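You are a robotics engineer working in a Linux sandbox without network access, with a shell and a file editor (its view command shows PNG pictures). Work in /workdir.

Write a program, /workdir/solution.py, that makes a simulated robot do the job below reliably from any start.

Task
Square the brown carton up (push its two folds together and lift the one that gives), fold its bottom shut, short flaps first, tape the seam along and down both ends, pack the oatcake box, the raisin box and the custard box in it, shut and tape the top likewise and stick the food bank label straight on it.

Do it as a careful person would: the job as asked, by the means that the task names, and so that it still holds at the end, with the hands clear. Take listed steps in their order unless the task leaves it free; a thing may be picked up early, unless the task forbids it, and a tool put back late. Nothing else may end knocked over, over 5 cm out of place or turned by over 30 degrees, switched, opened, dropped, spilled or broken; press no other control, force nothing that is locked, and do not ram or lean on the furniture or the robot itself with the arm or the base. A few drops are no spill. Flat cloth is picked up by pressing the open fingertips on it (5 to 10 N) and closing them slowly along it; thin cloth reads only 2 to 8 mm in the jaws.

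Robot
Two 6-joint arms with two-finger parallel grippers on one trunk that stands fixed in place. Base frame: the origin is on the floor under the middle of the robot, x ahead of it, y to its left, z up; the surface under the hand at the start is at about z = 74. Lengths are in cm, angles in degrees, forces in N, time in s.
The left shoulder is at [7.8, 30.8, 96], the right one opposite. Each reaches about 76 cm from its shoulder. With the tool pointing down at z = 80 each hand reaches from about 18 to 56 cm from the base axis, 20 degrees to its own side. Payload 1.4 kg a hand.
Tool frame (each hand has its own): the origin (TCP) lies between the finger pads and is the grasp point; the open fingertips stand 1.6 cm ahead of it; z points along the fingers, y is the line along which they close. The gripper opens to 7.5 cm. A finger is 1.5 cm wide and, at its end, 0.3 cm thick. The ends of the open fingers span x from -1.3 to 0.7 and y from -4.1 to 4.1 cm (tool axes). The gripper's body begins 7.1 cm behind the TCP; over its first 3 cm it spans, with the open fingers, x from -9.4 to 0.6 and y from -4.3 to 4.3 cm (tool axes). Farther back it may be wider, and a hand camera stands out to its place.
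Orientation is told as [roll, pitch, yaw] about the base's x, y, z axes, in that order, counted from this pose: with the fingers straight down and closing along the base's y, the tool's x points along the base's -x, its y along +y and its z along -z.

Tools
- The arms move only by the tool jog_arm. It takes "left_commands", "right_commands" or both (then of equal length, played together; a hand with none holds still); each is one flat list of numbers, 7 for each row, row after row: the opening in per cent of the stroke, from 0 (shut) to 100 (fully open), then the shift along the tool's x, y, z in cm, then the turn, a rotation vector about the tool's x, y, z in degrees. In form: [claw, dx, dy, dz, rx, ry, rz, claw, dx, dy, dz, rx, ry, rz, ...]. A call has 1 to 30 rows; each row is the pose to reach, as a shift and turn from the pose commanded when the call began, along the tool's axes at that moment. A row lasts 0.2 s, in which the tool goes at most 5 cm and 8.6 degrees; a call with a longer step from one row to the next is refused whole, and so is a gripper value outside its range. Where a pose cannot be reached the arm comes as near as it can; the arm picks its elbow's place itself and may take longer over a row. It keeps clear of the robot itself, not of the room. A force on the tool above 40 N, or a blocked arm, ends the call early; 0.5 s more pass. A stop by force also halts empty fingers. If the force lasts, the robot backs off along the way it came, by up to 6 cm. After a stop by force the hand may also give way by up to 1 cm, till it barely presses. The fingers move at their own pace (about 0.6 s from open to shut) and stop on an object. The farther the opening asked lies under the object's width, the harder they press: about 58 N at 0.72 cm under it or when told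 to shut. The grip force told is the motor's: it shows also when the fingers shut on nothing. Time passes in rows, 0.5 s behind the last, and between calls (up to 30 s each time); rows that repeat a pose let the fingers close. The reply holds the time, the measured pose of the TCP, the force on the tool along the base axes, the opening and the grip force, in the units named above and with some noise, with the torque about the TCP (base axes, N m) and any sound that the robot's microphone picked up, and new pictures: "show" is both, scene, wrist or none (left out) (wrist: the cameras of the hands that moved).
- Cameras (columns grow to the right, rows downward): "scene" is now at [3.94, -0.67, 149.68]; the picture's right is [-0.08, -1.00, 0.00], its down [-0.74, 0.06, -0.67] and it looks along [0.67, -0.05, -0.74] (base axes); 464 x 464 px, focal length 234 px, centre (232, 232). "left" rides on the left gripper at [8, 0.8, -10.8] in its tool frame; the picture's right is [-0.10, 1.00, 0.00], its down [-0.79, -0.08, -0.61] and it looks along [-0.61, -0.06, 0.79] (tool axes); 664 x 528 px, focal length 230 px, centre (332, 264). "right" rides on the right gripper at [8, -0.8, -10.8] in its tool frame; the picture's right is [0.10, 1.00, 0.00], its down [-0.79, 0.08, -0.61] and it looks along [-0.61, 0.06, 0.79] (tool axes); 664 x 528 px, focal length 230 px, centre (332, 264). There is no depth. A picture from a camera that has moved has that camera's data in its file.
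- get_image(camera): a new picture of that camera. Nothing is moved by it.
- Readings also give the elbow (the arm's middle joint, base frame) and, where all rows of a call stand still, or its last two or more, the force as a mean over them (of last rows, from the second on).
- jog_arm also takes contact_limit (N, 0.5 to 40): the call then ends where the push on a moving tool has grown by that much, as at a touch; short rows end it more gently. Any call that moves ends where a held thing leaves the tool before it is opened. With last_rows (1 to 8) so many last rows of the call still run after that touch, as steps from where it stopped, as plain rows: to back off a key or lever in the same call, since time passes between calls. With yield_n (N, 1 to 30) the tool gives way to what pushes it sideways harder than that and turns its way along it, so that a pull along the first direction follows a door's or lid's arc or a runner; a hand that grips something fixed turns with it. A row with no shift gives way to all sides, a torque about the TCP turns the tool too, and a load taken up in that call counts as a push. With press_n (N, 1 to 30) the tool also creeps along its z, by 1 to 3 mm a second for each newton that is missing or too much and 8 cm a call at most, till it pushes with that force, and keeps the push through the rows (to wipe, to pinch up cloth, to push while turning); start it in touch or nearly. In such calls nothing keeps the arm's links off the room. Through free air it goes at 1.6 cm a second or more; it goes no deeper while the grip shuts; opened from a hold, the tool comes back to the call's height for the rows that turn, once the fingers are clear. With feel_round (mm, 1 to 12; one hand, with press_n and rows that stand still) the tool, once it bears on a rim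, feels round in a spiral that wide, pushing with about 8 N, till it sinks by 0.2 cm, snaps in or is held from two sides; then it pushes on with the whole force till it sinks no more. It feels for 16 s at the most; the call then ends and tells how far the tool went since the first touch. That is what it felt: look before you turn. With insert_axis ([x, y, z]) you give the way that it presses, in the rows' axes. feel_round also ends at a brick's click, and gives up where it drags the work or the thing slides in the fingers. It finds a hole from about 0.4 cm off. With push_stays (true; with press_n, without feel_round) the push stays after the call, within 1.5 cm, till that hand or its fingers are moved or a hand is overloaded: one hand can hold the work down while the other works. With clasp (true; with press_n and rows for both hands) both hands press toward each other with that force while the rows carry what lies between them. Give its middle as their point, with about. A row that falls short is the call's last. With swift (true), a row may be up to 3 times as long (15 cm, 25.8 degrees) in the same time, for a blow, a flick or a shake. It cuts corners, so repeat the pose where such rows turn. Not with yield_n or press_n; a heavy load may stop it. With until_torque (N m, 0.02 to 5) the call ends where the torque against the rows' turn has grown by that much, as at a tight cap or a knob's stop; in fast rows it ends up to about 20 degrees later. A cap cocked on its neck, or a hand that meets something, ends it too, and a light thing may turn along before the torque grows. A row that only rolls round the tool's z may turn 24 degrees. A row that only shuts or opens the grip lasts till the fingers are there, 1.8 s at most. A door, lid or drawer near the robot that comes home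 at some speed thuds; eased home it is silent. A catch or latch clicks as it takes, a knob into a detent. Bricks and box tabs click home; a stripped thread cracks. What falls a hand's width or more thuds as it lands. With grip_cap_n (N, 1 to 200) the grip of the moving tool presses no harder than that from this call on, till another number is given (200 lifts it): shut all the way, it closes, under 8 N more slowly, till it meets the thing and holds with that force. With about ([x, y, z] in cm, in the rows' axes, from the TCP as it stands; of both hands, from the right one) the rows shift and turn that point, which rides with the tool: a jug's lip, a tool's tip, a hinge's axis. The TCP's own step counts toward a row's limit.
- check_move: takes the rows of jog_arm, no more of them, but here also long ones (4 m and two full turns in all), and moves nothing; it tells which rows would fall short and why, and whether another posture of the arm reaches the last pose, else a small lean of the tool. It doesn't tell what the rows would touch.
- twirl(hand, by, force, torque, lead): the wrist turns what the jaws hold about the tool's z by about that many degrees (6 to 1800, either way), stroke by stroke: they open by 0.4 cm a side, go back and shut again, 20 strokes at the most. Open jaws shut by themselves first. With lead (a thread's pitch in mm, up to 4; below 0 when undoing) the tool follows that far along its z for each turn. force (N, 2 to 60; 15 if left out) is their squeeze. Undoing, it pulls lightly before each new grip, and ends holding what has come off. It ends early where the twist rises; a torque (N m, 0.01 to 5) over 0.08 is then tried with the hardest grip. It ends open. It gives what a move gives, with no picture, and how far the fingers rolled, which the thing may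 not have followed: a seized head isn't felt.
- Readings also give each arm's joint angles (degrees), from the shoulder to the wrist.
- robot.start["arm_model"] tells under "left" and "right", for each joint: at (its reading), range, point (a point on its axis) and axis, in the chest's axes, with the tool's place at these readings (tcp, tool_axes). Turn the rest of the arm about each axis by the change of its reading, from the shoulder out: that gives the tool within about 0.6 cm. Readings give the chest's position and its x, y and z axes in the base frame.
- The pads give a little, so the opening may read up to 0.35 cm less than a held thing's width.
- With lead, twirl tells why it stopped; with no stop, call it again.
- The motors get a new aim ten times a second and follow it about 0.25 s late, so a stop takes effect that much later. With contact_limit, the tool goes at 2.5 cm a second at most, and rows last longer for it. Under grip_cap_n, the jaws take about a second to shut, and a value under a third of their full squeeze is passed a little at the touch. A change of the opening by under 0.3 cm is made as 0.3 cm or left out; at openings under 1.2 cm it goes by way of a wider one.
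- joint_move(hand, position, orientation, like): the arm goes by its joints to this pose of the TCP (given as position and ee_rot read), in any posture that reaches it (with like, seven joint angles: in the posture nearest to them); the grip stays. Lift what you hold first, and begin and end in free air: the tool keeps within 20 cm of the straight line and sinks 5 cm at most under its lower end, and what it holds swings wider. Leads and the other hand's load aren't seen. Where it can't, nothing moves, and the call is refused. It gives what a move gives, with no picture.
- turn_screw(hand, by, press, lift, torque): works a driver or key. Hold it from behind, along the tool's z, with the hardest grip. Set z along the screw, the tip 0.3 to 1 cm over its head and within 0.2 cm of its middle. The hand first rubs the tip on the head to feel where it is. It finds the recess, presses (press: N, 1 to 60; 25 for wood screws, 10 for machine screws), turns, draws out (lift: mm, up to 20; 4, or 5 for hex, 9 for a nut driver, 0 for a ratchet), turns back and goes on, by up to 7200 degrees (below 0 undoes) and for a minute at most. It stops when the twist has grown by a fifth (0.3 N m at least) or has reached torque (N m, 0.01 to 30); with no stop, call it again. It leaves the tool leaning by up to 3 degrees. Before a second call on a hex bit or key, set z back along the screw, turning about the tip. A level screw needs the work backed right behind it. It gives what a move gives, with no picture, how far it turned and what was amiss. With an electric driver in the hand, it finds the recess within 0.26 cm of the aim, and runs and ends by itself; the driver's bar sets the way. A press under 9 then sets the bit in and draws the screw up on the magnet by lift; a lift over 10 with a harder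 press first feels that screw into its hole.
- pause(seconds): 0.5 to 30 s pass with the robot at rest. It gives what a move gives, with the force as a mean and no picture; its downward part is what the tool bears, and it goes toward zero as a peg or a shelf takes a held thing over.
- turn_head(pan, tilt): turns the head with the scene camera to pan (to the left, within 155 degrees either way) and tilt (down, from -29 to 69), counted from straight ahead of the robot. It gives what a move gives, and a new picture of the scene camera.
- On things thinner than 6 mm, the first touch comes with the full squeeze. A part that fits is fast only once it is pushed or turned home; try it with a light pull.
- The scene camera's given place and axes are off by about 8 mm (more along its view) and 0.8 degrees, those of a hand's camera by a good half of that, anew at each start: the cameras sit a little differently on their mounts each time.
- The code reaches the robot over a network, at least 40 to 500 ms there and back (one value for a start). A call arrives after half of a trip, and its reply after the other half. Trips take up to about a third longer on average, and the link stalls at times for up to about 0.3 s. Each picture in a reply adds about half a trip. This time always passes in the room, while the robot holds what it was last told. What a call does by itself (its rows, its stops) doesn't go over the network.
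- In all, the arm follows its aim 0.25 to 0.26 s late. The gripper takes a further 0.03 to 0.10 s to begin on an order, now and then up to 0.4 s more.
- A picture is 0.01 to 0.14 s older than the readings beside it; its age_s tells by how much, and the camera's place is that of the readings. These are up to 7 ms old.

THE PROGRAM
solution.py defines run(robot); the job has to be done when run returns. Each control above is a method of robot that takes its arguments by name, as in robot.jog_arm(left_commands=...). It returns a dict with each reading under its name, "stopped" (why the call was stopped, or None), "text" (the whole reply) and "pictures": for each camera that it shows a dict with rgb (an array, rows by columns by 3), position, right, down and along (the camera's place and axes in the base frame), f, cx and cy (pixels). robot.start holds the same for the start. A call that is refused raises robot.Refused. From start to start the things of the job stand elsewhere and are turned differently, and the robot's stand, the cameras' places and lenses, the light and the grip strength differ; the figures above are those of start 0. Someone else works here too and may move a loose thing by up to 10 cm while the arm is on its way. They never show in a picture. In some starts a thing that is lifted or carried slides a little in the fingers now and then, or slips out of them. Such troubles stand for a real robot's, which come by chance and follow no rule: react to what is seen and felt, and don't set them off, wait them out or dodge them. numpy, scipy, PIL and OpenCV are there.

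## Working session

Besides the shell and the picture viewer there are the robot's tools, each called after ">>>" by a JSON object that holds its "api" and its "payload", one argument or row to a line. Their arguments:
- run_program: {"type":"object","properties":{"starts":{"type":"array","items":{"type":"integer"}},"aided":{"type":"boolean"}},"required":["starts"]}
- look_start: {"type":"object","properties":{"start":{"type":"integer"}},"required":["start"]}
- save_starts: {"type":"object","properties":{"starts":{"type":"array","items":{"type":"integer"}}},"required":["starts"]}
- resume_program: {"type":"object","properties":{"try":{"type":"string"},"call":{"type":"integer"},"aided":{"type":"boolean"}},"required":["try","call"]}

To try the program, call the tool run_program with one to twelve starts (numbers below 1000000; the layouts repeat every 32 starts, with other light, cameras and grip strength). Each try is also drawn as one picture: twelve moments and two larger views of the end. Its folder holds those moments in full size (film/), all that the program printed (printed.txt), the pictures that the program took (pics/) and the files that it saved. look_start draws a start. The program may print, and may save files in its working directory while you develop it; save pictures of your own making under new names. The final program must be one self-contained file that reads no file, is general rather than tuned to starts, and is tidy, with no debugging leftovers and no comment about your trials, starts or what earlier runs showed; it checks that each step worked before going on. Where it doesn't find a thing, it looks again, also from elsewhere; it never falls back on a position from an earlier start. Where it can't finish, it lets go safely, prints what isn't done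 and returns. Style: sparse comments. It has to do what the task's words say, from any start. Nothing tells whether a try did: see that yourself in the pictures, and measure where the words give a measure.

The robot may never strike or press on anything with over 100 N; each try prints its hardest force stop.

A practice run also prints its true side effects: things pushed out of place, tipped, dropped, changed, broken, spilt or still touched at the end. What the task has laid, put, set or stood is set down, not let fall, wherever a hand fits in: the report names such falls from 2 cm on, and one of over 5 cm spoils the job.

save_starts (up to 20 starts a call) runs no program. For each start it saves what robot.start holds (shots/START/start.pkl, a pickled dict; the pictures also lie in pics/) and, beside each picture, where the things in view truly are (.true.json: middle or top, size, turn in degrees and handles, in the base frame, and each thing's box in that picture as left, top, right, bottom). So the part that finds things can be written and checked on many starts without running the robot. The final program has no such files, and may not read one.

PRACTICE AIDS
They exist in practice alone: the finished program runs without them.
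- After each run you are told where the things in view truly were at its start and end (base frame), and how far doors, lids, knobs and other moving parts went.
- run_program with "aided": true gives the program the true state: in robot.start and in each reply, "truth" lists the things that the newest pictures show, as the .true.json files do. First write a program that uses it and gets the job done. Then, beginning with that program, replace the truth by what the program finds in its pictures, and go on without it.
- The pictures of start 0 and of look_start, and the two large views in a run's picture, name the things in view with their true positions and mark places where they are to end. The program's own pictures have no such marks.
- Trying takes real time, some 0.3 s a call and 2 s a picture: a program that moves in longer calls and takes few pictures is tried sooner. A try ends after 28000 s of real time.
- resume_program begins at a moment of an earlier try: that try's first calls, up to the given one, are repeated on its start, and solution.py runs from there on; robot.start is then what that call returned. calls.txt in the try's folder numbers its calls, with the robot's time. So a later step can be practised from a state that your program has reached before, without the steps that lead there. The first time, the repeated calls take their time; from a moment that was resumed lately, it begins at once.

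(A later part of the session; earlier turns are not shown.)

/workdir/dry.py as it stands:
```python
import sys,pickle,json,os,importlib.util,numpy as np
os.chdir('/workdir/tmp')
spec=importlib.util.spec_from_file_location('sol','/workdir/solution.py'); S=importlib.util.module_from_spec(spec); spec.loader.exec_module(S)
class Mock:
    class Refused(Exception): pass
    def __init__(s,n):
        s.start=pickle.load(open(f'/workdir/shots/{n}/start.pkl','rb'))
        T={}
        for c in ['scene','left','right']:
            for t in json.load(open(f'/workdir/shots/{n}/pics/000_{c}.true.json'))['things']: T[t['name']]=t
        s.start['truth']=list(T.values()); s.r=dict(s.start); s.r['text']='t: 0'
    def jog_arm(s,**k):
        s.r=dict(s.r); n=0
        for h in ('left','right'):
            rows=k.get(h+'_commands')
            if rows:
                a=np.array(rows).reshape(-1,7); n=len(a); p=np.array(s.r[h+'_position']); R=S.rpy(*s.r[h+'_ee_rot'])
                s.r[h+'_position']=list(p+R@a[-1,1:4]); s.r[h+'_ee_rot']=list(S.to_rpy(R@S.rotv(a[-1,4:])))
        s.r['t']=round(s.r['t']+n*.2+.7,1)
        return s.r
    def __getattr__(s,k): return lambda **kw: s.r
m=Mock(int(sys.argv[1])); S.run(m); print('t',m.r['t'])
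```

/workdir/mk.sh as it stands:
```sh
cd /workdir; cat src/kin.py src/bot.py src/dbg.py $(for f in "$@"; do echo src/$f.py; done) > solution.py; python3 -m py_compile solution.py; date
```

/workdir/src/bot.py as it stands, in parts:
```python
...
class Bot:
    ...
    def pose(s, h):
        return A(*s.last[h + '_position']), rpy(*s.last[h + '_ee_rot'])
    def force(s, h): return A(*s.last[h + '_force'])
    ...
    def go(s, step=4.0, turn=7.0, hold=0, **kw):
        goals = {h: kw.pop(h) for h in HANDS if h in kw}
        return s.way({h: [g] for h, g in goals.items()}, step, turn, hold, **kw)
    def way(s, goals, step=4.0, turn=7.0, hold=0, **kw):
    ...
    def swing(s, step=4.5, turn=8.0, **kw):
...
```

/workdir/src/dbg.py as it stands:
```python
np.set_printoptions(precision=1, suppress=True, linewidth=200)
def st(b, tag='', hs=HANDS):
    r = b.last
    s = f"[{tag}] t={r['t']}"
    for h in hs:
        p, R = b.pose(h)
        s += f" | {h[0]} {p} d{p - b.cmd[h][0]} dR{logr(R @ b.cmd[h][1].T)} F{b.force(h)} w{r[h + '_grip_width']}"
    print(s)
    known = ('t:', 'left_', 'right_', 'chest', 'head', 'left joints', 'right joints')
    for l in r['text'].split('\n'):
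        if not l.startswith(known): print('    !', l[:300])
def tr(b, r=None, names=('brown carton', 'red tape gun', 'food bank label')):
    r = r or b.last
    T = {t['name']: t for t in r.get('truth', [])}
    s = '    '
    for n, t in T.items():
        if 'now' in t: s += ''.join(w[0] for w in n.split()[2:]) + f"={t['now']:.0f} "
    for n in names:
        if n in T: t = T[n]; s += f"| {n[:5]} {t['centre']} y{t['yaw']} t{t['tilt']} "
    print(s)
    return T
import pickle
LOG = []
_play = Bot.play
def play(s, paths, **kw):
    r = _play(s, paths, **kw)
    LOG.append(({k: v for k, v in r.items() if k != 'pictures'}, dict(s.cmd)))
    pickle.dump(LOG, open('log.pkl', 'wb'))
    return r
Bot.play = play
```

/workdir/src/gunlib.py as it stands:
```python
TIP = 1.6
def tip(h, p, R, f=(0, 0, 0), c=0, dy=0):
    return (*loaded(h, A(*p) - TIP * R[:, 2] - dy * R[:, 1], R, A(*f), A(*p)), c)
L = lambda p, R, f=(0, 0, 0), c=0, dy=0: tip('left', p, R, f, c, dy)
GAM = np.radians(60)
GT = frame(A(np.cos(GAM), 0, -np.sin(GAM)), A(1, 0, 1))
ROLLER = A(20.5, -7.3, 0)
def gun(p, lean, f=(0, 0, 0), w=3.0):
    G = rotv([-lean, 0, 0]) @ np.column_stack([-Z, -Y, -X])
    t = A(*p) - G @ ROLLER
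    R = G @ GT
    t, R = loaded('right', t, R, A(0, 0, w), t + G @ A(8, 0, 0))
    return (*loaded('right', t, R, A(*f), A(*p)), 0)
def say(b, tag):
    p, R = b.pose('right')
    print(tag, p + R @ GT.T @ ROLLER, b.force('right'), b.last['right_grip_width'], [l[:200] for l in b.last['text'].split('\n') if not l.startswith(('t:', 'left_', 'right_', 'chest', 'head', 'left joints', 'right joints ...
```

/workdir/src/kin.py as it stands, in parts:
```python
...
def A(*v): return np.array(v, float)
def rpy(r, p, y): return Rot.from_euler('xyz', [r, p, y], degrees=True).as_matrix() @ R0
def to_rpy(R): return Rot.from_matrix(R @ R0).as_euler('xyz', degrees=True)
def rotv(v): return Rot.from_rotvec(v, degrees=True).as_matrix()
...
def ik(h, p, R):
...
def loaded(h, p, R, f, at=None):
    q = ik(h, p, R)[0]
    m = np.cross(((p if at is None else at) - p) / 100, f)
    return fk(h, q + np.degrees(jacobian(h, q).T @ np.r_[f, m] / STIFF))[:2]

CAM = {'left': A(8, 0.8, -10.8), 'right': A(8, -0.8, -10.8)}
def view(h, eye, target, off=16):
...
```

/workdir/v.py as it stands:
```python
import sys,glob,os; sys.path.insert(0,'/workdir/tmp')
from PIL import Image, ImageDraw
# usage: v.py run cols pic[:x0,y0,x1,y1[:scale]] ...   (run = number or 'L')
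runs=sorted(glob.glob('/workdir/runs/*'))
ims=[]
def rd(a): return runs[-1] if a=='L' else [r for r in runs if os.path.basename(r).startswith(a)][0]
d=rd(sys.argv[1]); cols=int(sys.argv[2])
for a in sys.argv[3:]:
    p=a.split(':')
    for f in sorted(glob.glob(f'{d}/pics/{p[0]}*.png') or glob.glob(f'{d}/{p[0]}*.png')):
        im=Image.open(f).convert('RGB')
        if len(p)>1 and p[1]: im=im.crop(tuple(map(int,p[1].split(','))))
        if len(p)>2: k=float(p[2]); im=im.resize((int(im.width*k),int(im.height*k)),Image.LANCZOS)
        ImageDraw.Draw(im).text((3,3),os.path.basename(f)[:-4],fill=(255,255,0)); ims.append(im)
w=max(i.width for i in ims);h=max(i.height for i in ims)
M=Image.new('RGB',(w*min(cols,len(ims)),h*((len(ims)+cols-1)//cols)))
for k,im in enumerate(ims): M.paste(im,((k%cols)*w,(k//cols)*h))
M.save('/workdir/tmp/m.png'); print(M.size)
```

>>> {"api": "resume_program", "payload": {
  "try": "015_start13",
  "call": 11,
  "aided": true
}}

```text
start 13: the program ran to its end; ended at 84 s after 20 calls; force stops 0; side effects: wj gun is still touched; picture: runs/016_start13/film.png
truly, at the start (base frame, cm): brown carton middle [42.0, -17.5, 74.2], turned -90.0 degrees; oatcake box middle [28.8, 11.6, 76.0], turned -104.0 degrees; brown carton inside top [37.5, -17.5, 81.8], turned -90.0 degrees; raisin box middle [41.0, 5.0, 75.8], turned -94.0 degrees; custard box middle [51.6, 9.0, 76.1], turned 53.0 degrees; food bank label middle [64.0, -5.0, 81.5], turned -90.0 degrees; brown carton front bottom flap middle [33.1, -17.5, 74.2], turned to 0.0 degrees (shut 90.0, open 0.0); brown carton left bottom flap middle [33.5, -14.0, 74.8], turned to 0.0 degrees (shut 90.0, open 0.0); brown carton back bottom flap middle [33.1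, -32.5, 75.1], turned to 0.0 degrees (shut 90.0, open 0.0); brown carton left wall middle [42.0, -14.0, 74.8], turned to 2.0 degrees (shut 90.0, open 0.0); brown carton back wall middle [42.0, -32.5, 75.1], turned to 178.0 degrees (shut 90.0, open 0.0); brown carton left top flap middle [50.5, -14.0, 74.8], turned to 0.0 degrees (shut 90.0, open 0.0); brown carton front top flap middle [50.9, -17.5, 74.2], turned to 0.0 degrees (shut 90.0, open 0.0); brown carton back top flap middle [50.9, -32.5, 75.1], turned to 0.0 degrees (shut 90.0, open 0.0); label feeder middle [66.6, -5.0, 77.7], turned -90.0 degrees; red tape gun middle [48.4, -54.6, 76.9], turned 10.0 degrees
truly, at the end (base frame, cm): brown carton middle [42.9, -19.5, 74.2], turned -91.0 degrees; oatcake box middle [28.8, 11.6, 76.0], turned -104.0 degrees; brown carton inside top [38.4, -19.4, 81.8], turned -91.0 degrees; raisin box middle [41.0, 5.0, 75.8], turned -94.0 degrees; custard box middle [51.6, 9.0, 76.1], turned 53.0 degrees; food bank label middle [64.0, -5.0, 81.5], turned -90.0 degrees; brown carton left wall middle [43.0, -16.0, 74.8], turned to 2.0 degrees (shut 90.0, open 0.0); red tape gun middle [47.1, -30.0, 96.5], turned -85.0 degrees; brown carton left bottom flap middle [34.5, -15.8, 74.8], turned to 0.1 degrees (shut 90.0, open 0.0); brown carton left top flap middle [51.4, -16.2, 74.8], turned to 0.0 degrees (shut 90.0, open 0.0); brown carton front bottom flap middle [34.0, -19.3, 74.2], turned to 0.0 degrees (shut 90.0, open 0.0); brown carton front top flap middle [51.8, -19.7, 74.2], turned to 0.0 degrees (shut 90.0, open 0.0); brown carton back wall middle [42.6, -34.5, 75.1], turned to 178.0 degrees (shut 90.0, open 0.0); brown carton back bottom flap middle [33.7, -34.3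, 75.1], turned to 0.0 degrees (shut 90.0, open 0.0); brown carton back top flap middle [51.5, -34.7, 75.1], turned to 0.0 degrees (shut 90.0, open 0.0); label feeder middle [66.6, -5.0, 77.7], turned -90.0 degrees
truly, parts that move: brown carton front bottom flap turns from 90 (shut) to 0 (open) degrees: 0 at the start, 0 to 0.1 on the way, 0 at the end; brown carton left bottom flap turns from 90 (shut) to 0 (open) degrees: 0 at the start, 0 to 0.2 on the way, 0.1 at the end; brown carton back bottom flap turns from 90 (shut) to 0 (open) degrees: 0 at the start, 0 to 0 on the way, 0 at the end; brown carton left wall turns from 90 (shut) to 0 (open) degrees: 2 at the start, 2 to 2 on the way, 2 at the end; brown carton back wall turns from 90 (shut) to 0 (open) degrees: 178 at the start, 178 to 178 on the way, 178 at the end; brown carton left top flap turns from 90 (shut) to 0 (open) degrees: 0 at the start, 0 to 0 on the way, 0 at the end; brown carton front top flap turns from 90 (shut) to 0 (open) degrees: 0 at the start, 0 to 0 on the way, 0 at the end; brown carton back top flap turns from 90 (shut) to 0 (open) degrees: 0 at the start, 0 to 0 on the way, 0 at the end
    lw=2 lbf=0 ltf=0 fbf=0 ftf=0 bw=178 bbf=0 btf=0 | brown [42.9, -19.5, 74.2] y-91.0 t0 | red t [46.7, -30.9, 98.6] y-82.0 t95 | food  [64.0, -5.0, 81.5] y-90.0 t0 
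press [ 43.2 -38.1  76.4] [-0.1 -1.   8.1] 2.18 []    lw=2 lbf=0 ltf=0 fbf=0 ftf=0 bw=178 bbf=0 btf=0 | brown [42.9, -19.5, 74.6] y-91.0 t2 | red t [44.0, -46.3, 90.5] y-85.0 t90 | food  [64.0, -5.0, 81.5] y-90.0 t0 
drag [ 43.9 -34.8  76.1] [ 1.4 -2.9  5. ] 2.18 []    lw=2 lbf=0 ltf=0 fbf=0 ftf=0 bw=178 bbf=0 btf=0 | brown [42.9, -19.5, 74.6] y-91.0 t2 | red t [44.7, -41.8, 91.0] y-85.0 t91 | food  [64.0, -5.0, 81.5] y-90.0 t0 
up [ 46.3 -32.   82.7] [ 2.2 -1.  -4.8] 2.18 []    lw=2 lbf=0 ltf=0 fbf=0 ftf=0 bw=178 bbf=0 btf=0 | brown [42.9, -19.5, 74.2] y-91.0 t0 | red t [45.8, -39.9, 96.8] y-48.0 t94 | food  [64.0, -5.0, 81.5] y-90.0 t0 
STOP None ['right hand out of reach, approached as far as the arm can: row 9 (row 9: the arm would meet the other arm; short by 1.1 cm and 4.0 degrees)']
STOP None ['right hand out of reach, approached as far as the arm can: row 1 (row 1: the arm would meet the other arm; short by 1.0 cm and 1.0 degrees)']
press [ 47.5 -37.   82.2] [-2.  -2.3 -3.2] 2.18 ['right hand out of reach, approached as far as the arm can: row 1 (row 1: the arm would meet the other arm; short by 1.0 cm and 1.0 degrees)']    lw=2 lbf=0 ltf=0 fbf=0 ftf=0 bw=178 bbf=0 btf=0 | brown [42.9, -19.5, 74.2] y-91.0 t0 | red t [47.1, -30.0, 96.5] y-85.0 t96 | food  [64.0, -5.0, 81.5] y-90.0 t0 
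STOP None ['right hand out of reach, approached as far as the arm can: row 1 (row 1: the arm would meet the other arm; short by 0.6 cm and 0.0 degrees)']
drag [ 47.5 -37.   82.2] [-2.8 -2.2 -3.1] 2.18 ['right hand out of reach, approached as far as the arm can: row 1 (row 1: the arm would meet the other arm; short by 0.6 cm and 0.0 degrees)']    lw=2 lbf=0 ltf=0 fbf=0 ftf=0 bw=178 bbf=0 btf=0 | brown [42.9, -19.5, 74.2] y-91.0 t0 | red t [47.1, -30.0, 96.5] y-85.0 t96 | food  [64.0, -5.0, 81.5] y-90.0 t0 
STOP None ['right hand out of reach, approached as far as the arm can: row 1 (row 1: the arm would meet the other arm; short by 1.0 cm and 1.0 degrees)']
up [ 47.5 -37.   82.2] [-2.6 -1.5 -3.1] 2.18 ['right hand out of reach, approached as far as the arm can: row 1 (row 1: the arm would meet the other arm; short by 1.0 cm and 1.0 degrees)']    lw=2 lbf=0 ltf=0 fbf=0 ftf=0 bw=178 bbf=0 btf=0 | brown [42.9, -19.5, 74.2] y-91.0 t0 | red t [47.1, -30.0, 96.5] y-85.0 t96 | food  [64.0, -5.0, 81.5] y-90.0 t0
```

```bash
cd /workdir && ls runs/016*/pics | grep png | tr '\n' ' '; python3 v.py L 2 $(ls runs/016*/pics | grep left.png | grep -v 000 | head -6 | sed 's/.png//')
```

```text
017_left.png 017_right.png 017_scene.png 019_left.png 025_left.png 027_left.png 033_left.png 035_left.png 041_left.png 043_left.png (1328, 1584)
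```

View /workdir/tmp/m.png

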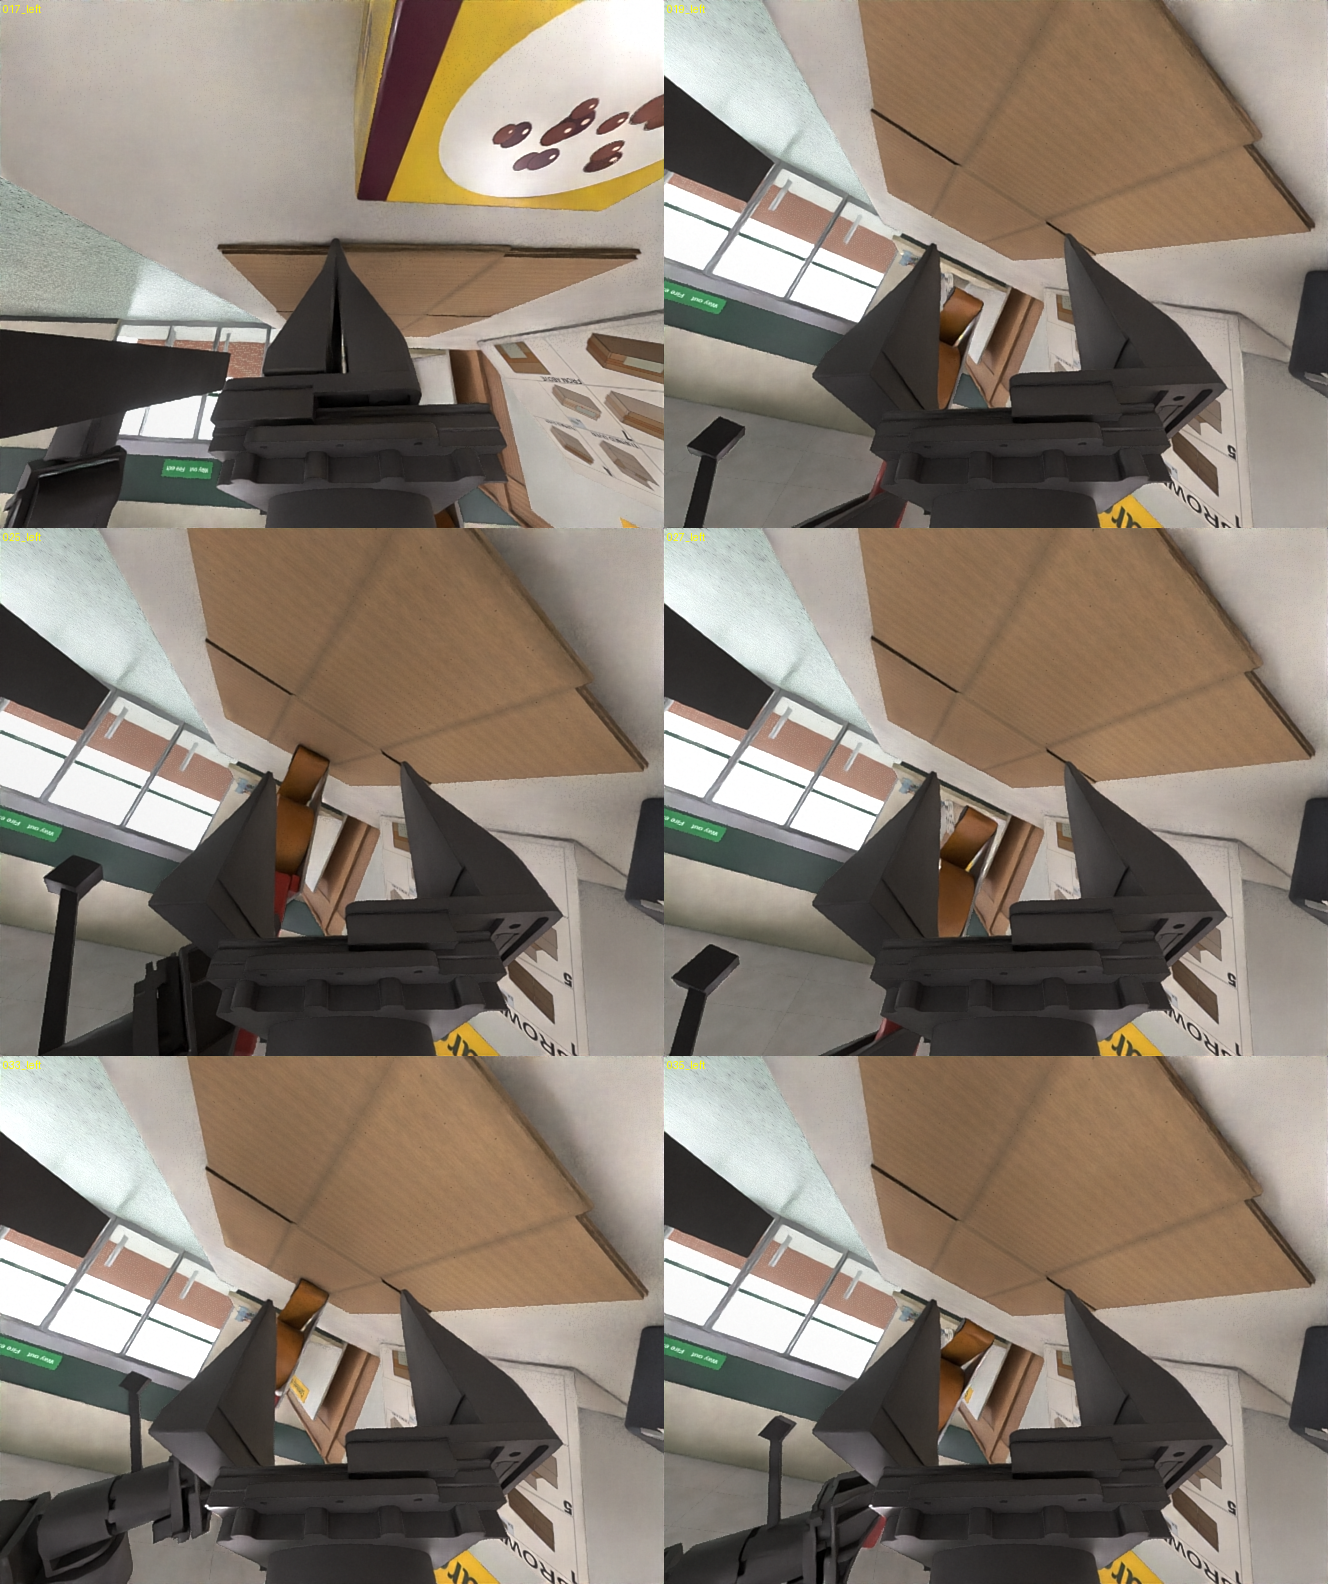

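```bash
cd /workdir && python3 - <<'E'
s=open('src/gunlib.py').read()
s=s.replace("def gun(p, lean, f=(0, 0, 0), w=3.0):\n    G = rotv([-lean, 0, 0])","def gun(p, lean, f=(0, 0, 0), w=4.5, yaw=0):\n    G = rotv([0, 0, yaw]) @ rotv([-lean, 0, 0])")
open('src/gunlib.py','w').write(s)
E
cat > src/exp5.py <<'E'
def run(robot):
    b = Bot(robot)
    b.go(left=(b.cmd['left'][0] + A(0, 6, 12), b.cmd['left'][1], 100), right=gun((46, -34, 82), 37))
    b.swing(left=(*view('left', (36, 12, 100), (44, -22, 76), 10), 100), right=gun((52, -38, 80), 37))
    def stroke(p, d, lean, yaw):
        p = A(*p); d = A(*d)
        b.go(right=gun(p + 5 * Z, lean, yaw=yaw), step=2)
        b.go(right=gun(p, lean, (0, 0, -8), yaw=yaw), step=1, hold=4); say(b, 'press')
        b.go(right=gun(p + d, lean, (0, 0, -8), yaw=yaw), step=0.6, hold=1); say(b, 'drag'); robot.get_image(camera='left')
        b.go(right=gun(p + d + 5 * Z, lean, yaw=yaw), step=1, hold=2); say(b, 'up'); robot.get_image(camera='left')
    stroke((54, -38, 76), (0, 8, 0), 37, 0)
    b.go(right=gun((46, -25, 84), 37, yaw=60))
    stroke((46, -15, 76), (-11, 0, 0), 30, 90)
E
sh mk.sh gunlib exp5; cat > dry2.py <<'E'
import sys,pickle,re
src=open('/workdir/dry.py').read().split('m=Mock')[0]
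exec(src)
m=Mock(13); r=pickle.load(open(sys.argv[1],'rb'))[int(sys.argv[2])-1][0]; m.start=dict(r); m.r=dict(r); m.r['text']='t: 0'; S.run(m); print('t',m.r['t'])
E
python3 dry2.py /workdir/runs/015_start13/log.pkl 9 | grep -E "UNREACH|^t "
```

```text
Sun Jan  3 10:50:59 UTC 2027
t 69.4
```

>>> {"api": "resume_program", "payload": {
  "try": "015_start13",
  "call": 11,
  "aided": true
}}

```text
start 13: the program ran to its end; ended at 78 s after 15 calls; force stops 0; side effects: wj gun is still touched; picture: runs/017_start13/film.png
truly, at the start (base frame, cm): brown carton middle [42.0, -17.5, 74.2], turned -90.0 degrees; oatcake box middle [28.8, 11.6, 76.0], turned -104.0 degrees; brown carton inside top [37.5, -17.5, 81.8], turned -90.0 degrees; raisin box middle [41.0, 5.0, 75.8], turned -94.0 degrees; custard box middle [51.6, 9.0, 76.1], turned 53.0 degrees; food bank label middle [64.0, -5.0, 81.5], turned -90.0 degrees; brown carton front bottom flap middle [33.1, -17.5, 74.2], turned to 0.0 degrees (shut 90.0, open 0.0); brown carton left bottom flap middle [33.5, -14.0, 74.8], turned to 0.0 degrees (shut 90.0, open 0.0); brown carton back bottom flap middle [33.1, -32.5, 75.1], turned to 0.0 degrees (shut 90.0, open 0.0); brown carton left wall middle [42.0, -14.0, 74.8], turned to 2.0 degrees (shut 90.0, open 0.0); brown carton back wall middle [42.0, -32.5, 75.1], turned to 178.0 degrees (shut 90.0, open 0.0); brown carton left top flap middle [50.5, -14.0, 74.8], turned to 0.0 degrees (shut 90.0, open 0.0); brown carton front top flap middle [50.9, -17.5, 74.2], turned to 0.0 degrees (shut 90.0, open 0.0); brown carton back top flap middle [50.9, -32.5, 75.1], turned to 0.0 degrees (shut 90.0, open 0.0); label feeder middle [66.6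, -5.0, 77.7], turned -90.0 degrees; red tape gun middle [48.4, -54.6, 76.9], turned 10.0 degrees
truly, at the end (base frame, cm): brown carton middle [42.8, -19.5, 74.2], turned -91.0 degrees; oatcake box middle [28.8, 11.6, 76.0], turned -104.0 degrees; brown carton inside top [38.4, -19.4, 81.8], turned -91.0 degrees; raisin box middle [41.0, 5.0, 75.8], turned -94.0 degrees; custard box middle [51.6, 9.0, 76.1], turned 53.0 degrees; food bank label middle [64.0, -5.0, 81.5], turned -90.0 degrees; red tape gun middle [36.8, -15.4, 98.9], turned 1.0 degrees; brown carton left wall middle [42.9, -16.0, 74.8], turned to 2.0 degrees (shut 90.0, open 0.0); brown carton left bottom flap middle [34.4, -15.8, 74.8], turned to 0.1 degrees (shut 90.0, open 0.0); brown carton left top flap middle [51.4, -16.1, 74.8], turned to 0.0 degrees (shut 90.0, open 0.0); brown carton front bottom flap middle [33.9, -19.3, 74.2], turned to 0.0 degrees (shut 90.0, open 0.0); brown carton front top flap middle [51.7, -19.6, 74.2], turned to 0.0 degrees (shut 90.0, open 0.0); label feeder middle [66.6, -5.0, 77.7], turned -90.0 degrees; brown carton back bottom flap middle [33.7, -34.3, 75.1], turned to 0.0 degrees (shut 90.0, open 0.0); brown carton back wall middle [42.6, -34.5, 75.1], turned to 178.0 degrees (shut 90.0, open 0.0); brown carton back top flap middle [51.5, -34.6, 75.1], turned to 0.4 degrees (shut 90.0, open 0.0)
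truly, parts that move: brown carton front bottom flap turns from 90 (shut) to 0 (open) degrees: 0 at the start, 0 to 0.1 on the way, 0 at the end; brown carton left bottom flap turns from 90 (shut) to 0 (open) degrees: 0 at the start, 0 to 0.2 on the way, 0.1 at the end; brown carton back bottom flap turns from 90 (shut) to 0 (open) degrees: 0 at the start, 0 to 0 on the way, 0 at the end; brown carton left wall turns from 90 (shut) to 0 (open) degrees: 2 at the start, 2 to 2 on the way, 2 at the end; brown carton back wall turns from 90 (shut) to 0 (open) degrees: 178 at the start, 178 to 178 on the way, 178 at the end; brown carton left top flap turns from 90 (shut) to 0 (open) degrees: 0 at the start, 0 to 0 on the way, 0 at the end; brown carton front top flap turns from 90 (shut) to 0 (open) degrees: 0 at the start, 0 to 0 on the way, 0 at the end; brown carton back top flap turns from 90 (shut) to 0 (open) degrees: 0 at the start, 0 to 0.4 on the way, 0.4 at the end
press [ 50.4 -37.9  75. ] [ 0.6  0.3 -2.1] 2.18 []    btf=0 lw=2 bw=178 lbf=0 ftf=0 ltf=0 fbf=0 bbf=0 | brown [42.8, -19.5, 74.3] y-91.0 t1 | red t [52.2, -37.6, 90.8] y-93.0 t87 | food  [64.0, -5.0, 81.5] y-90.0 t0 
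drag [ 51.9 -30.2  75.1] [-3.8 -2.2 -3.8] 2.18 []    ftf=0 ltf=0 lw=2 btf=0 lbf=0 bw=178 fbf=0 bbf=0 | brown [42.8, -19.5, 74.2] y-91.0 t0 | red t [53.1, -30.1, 90.9] y-89.0 t89 | food  [64.0, -5.0, 81.5] y-90.0 t0 
up [ 55.6 -31.2  83.8] [-0.1 -1.2 -6.3] 2.18 []    lw=2 lbf=0 ltf=0 fbf=0 ftf=0 btf=0 bw=178 bbf=0 | brown [42.8, -19.5, 74.2] y-91.0 t0 | red t [55.0, -30.4, 99.7] y-81.0 t96 | food  [64.0, -5.0, 81.5] y-90.0 t0 
press [ 42.2 -18.1  75.2] [-0.7 -0.3 -1.2] 2.18 []    lw=2 lbf=0 fbf=0 ltf=0 ftf=0 bw=178 bbf=0 btf=0 | brown [42.8, -19.5, 74.2] y-91.0 t0 | red t [45.1, -16.9, 91.2] y-4.0 t89 | food  [64.0, -5.0, 81.5] y-90.0 t0 
drag [ 33.1 -17.4  75. ] [ 3.2 -1.5 -1.4] 2.18 []    lbf=0 lw=2 fbf=0 ltf=0 ftf=0 bbf=0 bw=178 btf=0 | brown [42.8, -19.5, 74.2] y-91.0 t0 | red t [35.4, -16.4, 91.1] y-3.0 t90 | food  [64.0, -5.0, 81.5] y-90.0 t0 
up [ 36.6 -16.1  82.6] [-1.  -0.3 -6.4] 2.18 []    lw=2 lbf=0 ltf=0 fbf=0 ftf=0 bbf=0 bw=178 btf=0 | brown [42.8, -19.5, 74.2] y-91.0 t0 | red t [36.8, -15.4, 98.9] y1.0 t91 | food  [64.0, -5.0, 81.5] y-90.0 t0
```

```bash
cd /workdir && python3 v.py L 2 $(ls runs/017*/pics | grep left.png | tail -4 | sed 's/.png//')
```

```text
(1328, 1056)
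```

View /workdir/tmp/m.png

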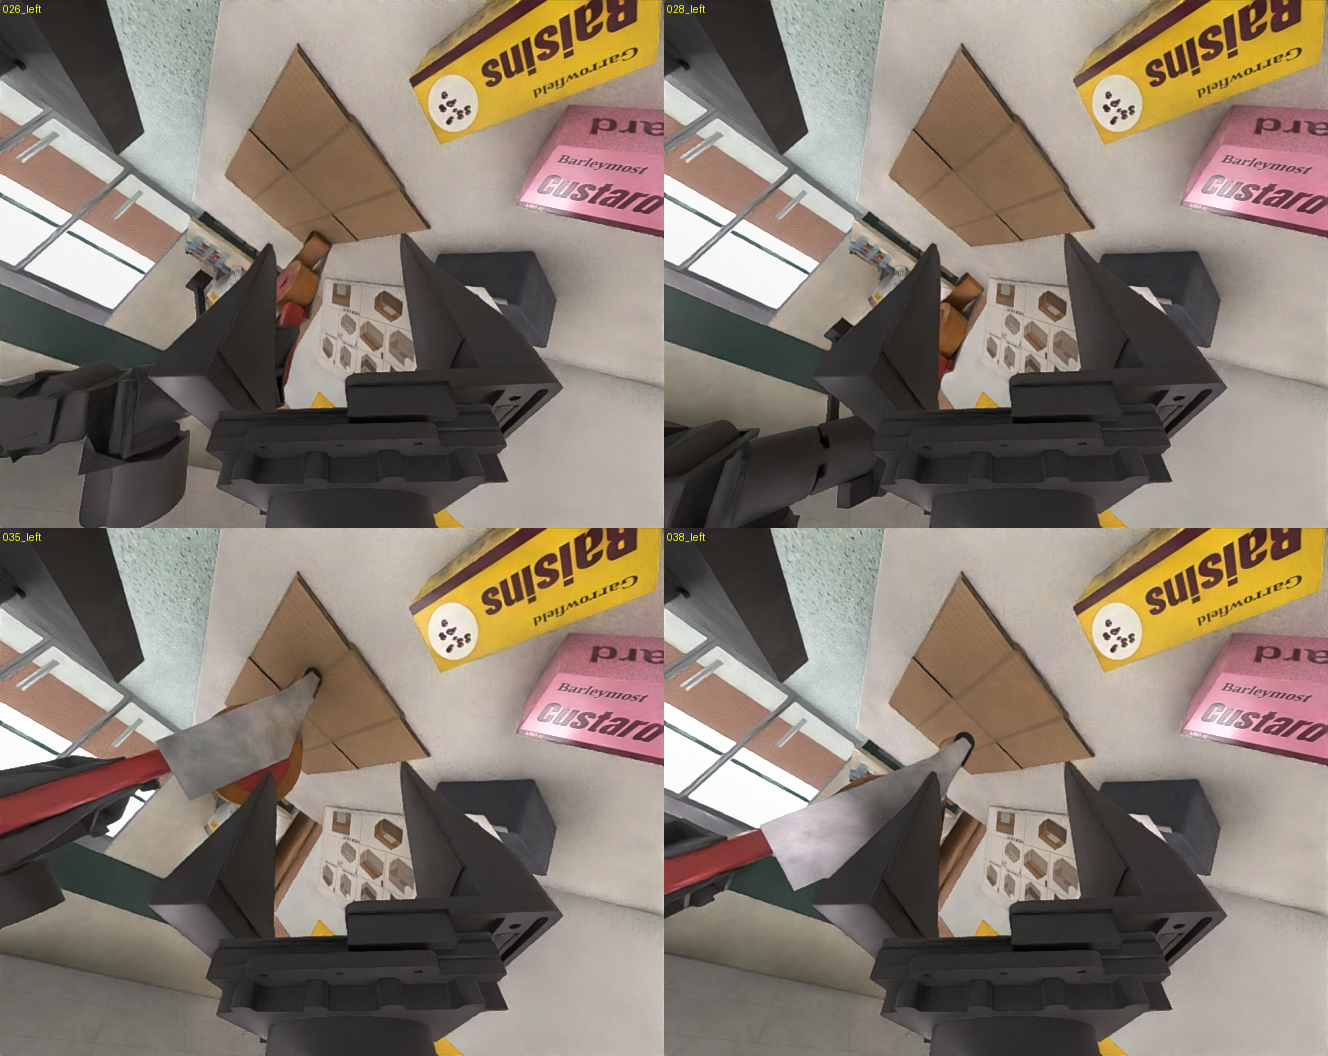

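```bash
cd /workdir && cat runs/017*/pics/035_left.json; echo; python3 - <<'E'
import pickle,sys
sys.path.insert(0,'src')
from kin import *
np.set_printoptions(precision=1,suppress=True)
L=pickle.load(open('runs/017_start13/log.pkl','rb'))
for r,c in L[:3]: print(r['left_position'],r['left_ee_rot'],c['left'][0],to_rpy(c['left'][1]))
p,R=view('left',(36,12,100),(44,-22,76),10);print(p,to_rpy(R),p+R@CAM['left'])
E
```

```text
{"position": [34.73, 11.5, 95.45], "right": [0.6927, 0.5366, -0.4819], "down": [0.5713, -0.0003, 0.8207], "along": [0.4403, -0.8439, -0.3067], "f": 230.4, "cx": 332.0, "cy": 264.0, "age_s": 0.032}
[35.07, -1.78, 82.15] [-8.6, -24.0, -85.0] [37.2 -1.8 87.6] [ -4.2 -28.7 -86.1]
[40.66, 0.08, 91.28] [-35.2, -24.4, -30.4] [42.2  0.3 97.3] [-39.3 -30.8 -27.6]
[40.67, 0.09, 91.26] [-35.2, -24.4, -30.4] [42.2  0.3 97.3] [-39.3 -30.8 -27.6]
[42.2  0.3 97.3] [-39.3 -30.8 -27.6] [ 36.  12. 100.]
```

```bash
cd /workdir && cat > src/exp3.py <<'E'
TIP = 1.6
O = np.zeros(3)
def tip(h, p, R, f=(0, 0, 0), c=0, dy=0):
    return (*loaded(h, A(*p) + O - TIP * R[:, 2] - dy * R[:, 1], R, A(*f), A(*p) + O), c)
def tp(b, h, dy=0):
    p, R = b.pose(h); return p + TIP * R[:, 2] + dy * R[:, 1] - O
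def say(b, tag, dy=0):
    print(tag, tp(b, 'left'), tp(b, 'right', dy), b.force('left'), b.force('right'), end=''); return tr(b, names=['brown carton'])
L = lambda p, R, f=(0, 0, 0), c=0, dy=0: tip('left', p, R, f, c, dy)
R = lambda p, R, f=(0, 0, 0), c=0, dy=0: tip('right', p, R, f, c, dy)
def run(robot):
    b = Bot(robot)
    O[:] = 5, 10, 0
    RL, RR = rpy(0, -10, -45), rotv([0, -38, 0]) @ rpy(0, 0, 90)
    dy = 3.9
    S = lambda p, f=(0, 0, 0), Q=RR: R(p, Q, f, 100, dy)
    b.swing(left=L((40, -15, 82), RL), right=S((26, -40, 82)))
    b.go(left=L((40, -15, 75), RL, (0, 0, -20)), right=S((26, -40, 73.2)), step=1.5, hold=1); say(b, 'down', dy)
    b.go(right=S((31.5, -40, 73.6)), step=0.7, hold=1, show='wrist'); say(b, 'push', dy)
    b.way(dict(right=[S((32.5, -40, 76)), S((34, -40, 79))]), step=0.6, hold=1, show='both'); say(b, 'lift', dy)
    b.way(dict(right=[S((37, -40, 80.5)), S((41, -40, 80))]), step=0.8, hold=1, show='scene'); say(b, 'up', dy)
    b.way(dict(right=[S((29, -40, 81)), S((30, -44, 88))]), hold=1, show='scene'); say(b, 'free', dy)
E
sh mk.sh exp3; python3 dry.py 3 | grep -E "UNREACH|^t "
```

```text
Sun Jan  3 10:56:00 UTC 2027
UNREACHABLE left [44.7 -4.7 83.5] [  0. -10. -45.] [42. 77. 14. 80. 89. -3.] -0.0
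t 17.4
```

```bash
cd /workdir && sed -i 's/RL, RR = rpy(0, -10, -45)/RL, RR = rpy(0, -20, -45)/' src/exp3.py && sh mk.sh exp3; python3 dry.py 3 | grep -E "UNREACH|^t "
```

```text
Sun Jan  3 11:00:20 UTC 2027
t 17.4
```

>>> {"api": "run_program", "payload": {
  "starts": [3],
  "aided": true
}}

```text
start 3: the program ran to its end; ended at 18 s after 6 calls; force stops 0; side effects: wj carton left bottom is still touched; picture: runs/018_start3/film.png
truly, at the start (base frame, cm): brown carton middle [47.0, -7.5, 74.2], turned -90.0 degrees; oatcake box middle [34.4, 17.0, 76.0], turned 64.0 degrees; brown carton inside top [42.5, -7.5, 81.8], turned -90.0 degrees; raisin box middle [47.7, 17.2, 75.8], turned 84.0 degrees; custard box middle [58.7, 15.9, 76.1], turned -134.0 degrees; food bank label middle [69.0, 5.0, 81.5], turned -90.0 degrees; brown carton front bottom flap middle [38.1, -7.5, 74.2], turned to 0.0 degrees (shut 90.0, open 0.0); brown carton back bottom flap middle [38.1, -22.5, 75.1], turned to 0.0 degrees (shut 90.0, open 0.0); brown carton left bottom flap middle [38.5, -4.0, 74.8], turned to 0.0 degrees (shut 90.0, open 0.0); brown carton back wall middle [47.0, -22.5, 75.1], turned to 178.0 degrees (shut 90.0, open 0.0); brown carton left wall middle [47.0, -4.0, 74.8], turned to 2.0 degrees (shut 90.0, open 0.0); brown carton front top flap middle [55.9, -7.5, 74.2], turned to 0.0 degrees (shut 90.0, open 0.0); brown carton left top flap middle [55.5, -4.0, 74.8], turned to 0.0 degrees (shut 90.0, open 0.0); brown carton back top flap middle [55.9, -22.5, 75.1], turned to 0.0 degrees (shut 90.0, open 0.0); red tape gun middle [53.4, -44.6, 76.9], turned 10.0 degrees
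truly, at the end (base frame, cm): brown carton middle [47.3, -7.4, 74.2], turned -89.0 degrees; oatcake box middle [34.4, 17.0, 76.0], turned 64.0 degrees; brown carton inside top [42.8, -7.5, 81.8], turned -89.0 degrees; raisin box middle [47.7, 17.2, 75.8], turned 84.0 degrees; custard box middle [58.7, 15.9, 76.1], turned -134.0 degrees; food bank label middle [69.0, 5.0, 81.5], turned -90.0 degrees; brown carton left bottom flap middle [38.7, -4.1, 74.8], turned to 0.2 degrees (shut 90.0, open 0.0); brown carton left wall middle [47.2, -3.9, 74.8], turned to 2.0 degrees (shut 90.0, open 0.0); brown carton front bottom flap middle [38.4, -7.6, 74.2], turned to 0.0 degrees (shut 90.0, open 0.0); brown carton left top flap middle [55.7, -3.7, 74.8], turned to 0.0 degrees (shut 90.0, open 0.0); brown carton front top flap middle [56.2, -7.2, 74.2], turned to 0.0 degrees (shut 90.0, open 0.0); brown carton right bottom flap middle [39.2, -26.1, 74.5], turned to 0.6 degrees (shut 90.0, open 0.0); brown carton back bottom flap middle [38.7, -22.6, 75.1], turned to -0.5 degrees (shut 90.0, open 0.0); brown carton back wall middle [47.6, -22.4, 75.1], turned to 178.0 degrees (shut 90.0, open 0.0); brown carton right wall middle [47.7, -25.9, 74.4], turned to 2.0 degrees (shut 90.0, open 0.0); brown carton back top flap middle [56.5, -22.2, 75.1], turned to 0.0 degrees (shut 90.0, open 0.0)
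truly, parts that move: brown carton front bottom flap turns from 90 (shut) to 0 (open) degrees: 0 at the start, 0 to 0 on the way, 0 at the end; brown carton back bottom flap turns from 90 (shut) to 0 (open) degrees: 0 at the start, -0.5 to 0.4 on the way, -0.5 at the end; brown carton left bottom flap turns from 90 (shut) to 0 (open) degrees: 0 at the start, 0 to 0.2 on the way, 0.2 at the end; brown carton back wall turns from 90 (shut) to 0 (open) degrees: 178 at the start, 178 to 178 on the way, 178 at the end; brown carton left wall turns from 90 (shut) to 0 (open) degrees: 2 at the start, 2 to 2 on the way, 2 at the end; brown carton front top flap turns from 90 (shut) to 0 (open) degrees: 0 at the start, 0 to 0 on the way, 0 at the end; brown carton left top flap turns from 90 (shut) to 0 (open) degrees: 0 at the start, 0 to 0 on the way, 0 at the end; brown carton back top flap turns from 90 (shut) to 0 (open) degrees: 0 at the start, 0 to 0 on the way, 0 at the end
down [ 37.  -12.1  74.8] [ 26.1 -39.8  73.3] [-5.   4.6 24.2] [0.3 1.1 3.2]    lbf=0 lw=2 fbf=-0 bbf=0 ltf=0 ftf=0 bw=178 btf=0 | brown [47.0, -7.5, 74.2] y-90.0 t0 
push [ 37.  -12.1  74.8] [ 29.8 -40.1  73.2] [-5.6  4.7 24.5] [-6.7  1.4  5.9]    lbf=0 rbf=-0 lw=2 fbf=-0 bbf=0 rw=2 bw=178 ltf=0 ftf=-0 rtf=-0 | brown [47.0, -7.5, 74.2] y-90.0 t0 
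lift [ 37.1 -12.1  74.9] [ 33.5 -39.9  78.4] [-4.7  4.6 23.6] [ 0.9  2.3 -3.5]    lbf=0 lw=2 fbf=0 rbf=1 bbf=-0 rw=2 bw=178 ltf=0 ftf=0 rtf=-0 | brown [47.3, -7.4, 74.2] y-89.0 t0 
up [ 37.1 -12.1  74.9] [ 40.8 -40.   80.1] [-4.4  4.1 23.8] [-2.6  0.4  0.5]    lbf=0 lw=2 fbf=0 rw=2 bw=178 rbf=1 rtf=-0 ltf=0 bbf=-0 btf=0 | brown [47.3, -7.4, 74.2] y-89.0 t0 
free [ 37.1 -12.1  74.9] [ 29.7 -44.   87.5] [-5.   5.3 24.6] [-0.6  0.6 -2. ]    lbf=0 lw=2 fbf=0 ltf=0 ftf=0 rbf=1 bbf=-0 bw=178 rw=2 btf=0 | brown [47.3, -7.4, 74.2] y-89.0 t0
```

```bash
cd /workdir && ls runs/018*/pics | grep png | tr '\n' ' '; python3 v.py L 2 003_right 004_right
```

```text
000_left.png 000_right.png 000_scene.png 004_right.png 005_right.png 005_scene.png 006_scene.png 007_scene.png (664, 528)
```

View /workdir/tmp/m.png

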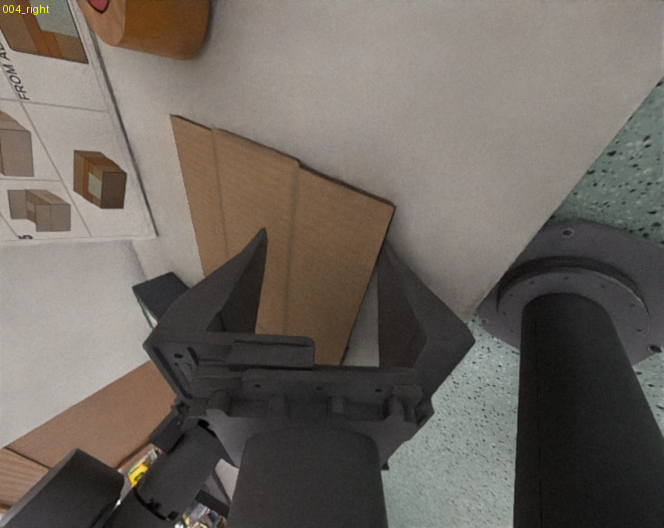

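```bash
cd /workdir && cat > tmp/sp.py <<'E'
import sys; sys.path.insert(0,'src')
from kin import *
def spat(psi,tau,s): return rotv([0,0,psi])@rotv([0,-tau,0])@rpy(0,0,90*s)
for h,pts in (('right',[(30,-40),(35,-33),(40,-25),(35,-20),(30,-10),(35,-5),(40,-35)]),('left',[(30,-20),(35,-10),(30,0),(35,5)])):
  for tau in (50,65):
    print(h,tau,'psi=',list(range(-90,121,30)))
    for x,y in pts:
        s=''
        for psi in range(-90,121,30):
            ms=[]
            for sg in (1,-1):
                R=spat(psi,tau,sg); p=A(x,y,74)-1.6*R[:,2]-3.9*sg*R[:,1]
                ms.append(ik(h,p,R)[1])
            s+=' %4.0f/%-4.0f'%tuple(ms)
        print((x,y),s)
E
python3 tmp/sp.py
```

```text
right 50 psi= [-90, -60, -30, 0, 30, 60, 90, 120]
(30, -40)    38/-56    20/-10     2/-3     -4/10    -39/32    -32/40     -2/22     12/8   
(35, -33)    40/-34    39/-37    17/3       4/8      -6/24    -60/38    -20/32      5/9   
(40, -25)    22/-21    38/-58    37/-7     20/15     14/26    -28/41    -43/39     -8/8   
(35, -20)    18/-8     39/-43    38/-26    17/6       7/13    -13/31    -57/38    -16/25  
(30, -10)     2/6      25/-17    38/-60    32/-10    14/8       7/19    -28/40    -42/39  
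(35, -5)   -28/-6     11/-21    38/-59    47/-9     30/24     16/34    -21/43    -51/38  
(40, -35)    39/-43    41/-28    26/14     15/20     -7/37    -58/38    -21/22      4/-5  
right 65 psi= [-90, -60, -30, 0, 30, 60, 90, 120]
(30, -40)    25/-32    17/-15   -39/-63   -60/-0    -54/23    -10/30     10/2      -7/-13 
(35, -33)    27/-13    23/-46     7/-37   -41/-27   -11/20    -45/24     -2/12     -4/-14 
(40, -25)    -0/-4     23/-52    32/-2     -6/-17   -15/11    -28/25    -24/27     -3/-18 
(35, -20)    -4/5      27/-22    25/-28    -0/-33   -35/-14   -10/27    -37/24      0/4   
(30, -10)   -23/-11     4/-1     24/-41    27/-8    -14/-32   -29/3     -30/25    -22/27  
(35, -5)   -83/-41   -17/-5     23/-53    33/-3      6/-5     -3/15    -17/28    -33/25  
(40, -35)    27/-24    25/-28    11/-15   -17/-6     -2/32    -52/23     -4/-0    -17/-39 
left 50 psi= [-90, -60, -30, 0, 30, 60, 90, 120]
(30, -20)    53/10     28/35      1/54    -39/-5    -36/-175 -182/-304 -295/-360 -356/-344
(35, -10)    52/-1     37/27     11/53    -24/43    -50/-21   -35/-154 -148/-226 -220/-234
(30, 0)    47/-6     29/25     14/35    -24/42    -47/39    -10/-3    -15/-31   -35/-39 
(35, 5)    43/-21    34/16     24/30     -9/47    -59/38    -21/11     -6/-28   -35/-39 
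left 65 psi= [-90, -60, -30, 0, 30, 60, 90, 120]
(30, -20)    47/15     28/33      8/45    -36/11    -87/-232 -265/-391 -394/-461 -461/-449
(35, -10)    42/6      25/22     16/38    -19/28    -35/-58  -105/-228 -236/-316 -317/-331
(30, 0)    35/-1      5/-4     -1/18    -22/27    -30/24    -11/-33   -43/-105 -105/-122
(35, 5)    28/-17    15/-3     -5/6      -3/33    -53/23     -5/-17   -41/-83   -84/-120
```

```bash
cd /workdir && sed -n '1,/^def run/p' src/exp3.py | sed '$d' > src/tiplib.py && cat >> src/tiplib.py <<'E'
def spat(psi, tau, s): return rotv([0, 0, psi]) @ rotv([0, -tau, 0]) @ rpy(0, 0, 90 * s)
E
cat > src/exp3.py <<'E'
def run(robot):
    b = Bot(robot)
    O[:] = 5, 10, 0
    RL, RR = rpy(0, -20, -45), spat(50, 60, -1)
    dy = -3.9
    S = lambda p, f=(0, 0, 0), Q=RR: R(p, Q, f, 100, dy)
    b.swing(left=L((40, -15, 80), RL), right=S((27, -45.5, 82)))
    b.go(left=L((40, -15, 74), RL), right=S((27, -45.5, 73.6)), step=1.5, hold=1)
    b.go(left=L((40, -15, 75), RL, (0, 0, -20)), right=S((27, -45.5, 73.6)), step=1.5, hold=1, show='wrist'); say(b, 'down', dy)
    b.go(right=S((32, -40, 73.6)), step=0.7, hold=1, show='wrist'); say(b, 'push', dy)
    for x, z in ((32, 76), (33, 78), (35, 80), (38, 81)):
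        b.go(right=S((x, -40, z)), step=0.6, hold=1, show='wrist'); say(b, 'lift', dy)
    b.way(dict(right=[S((32, -43, 81)), S((29, -46, 84))]), hold=1, show='scene'); say(b, 'free', dy)
E
sh mk.sh tiplib exp3; python3 dry.py 3 | grep -E "UNREACH|^t "
```

```text
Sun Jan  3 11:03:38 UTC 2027
t 19.7
```

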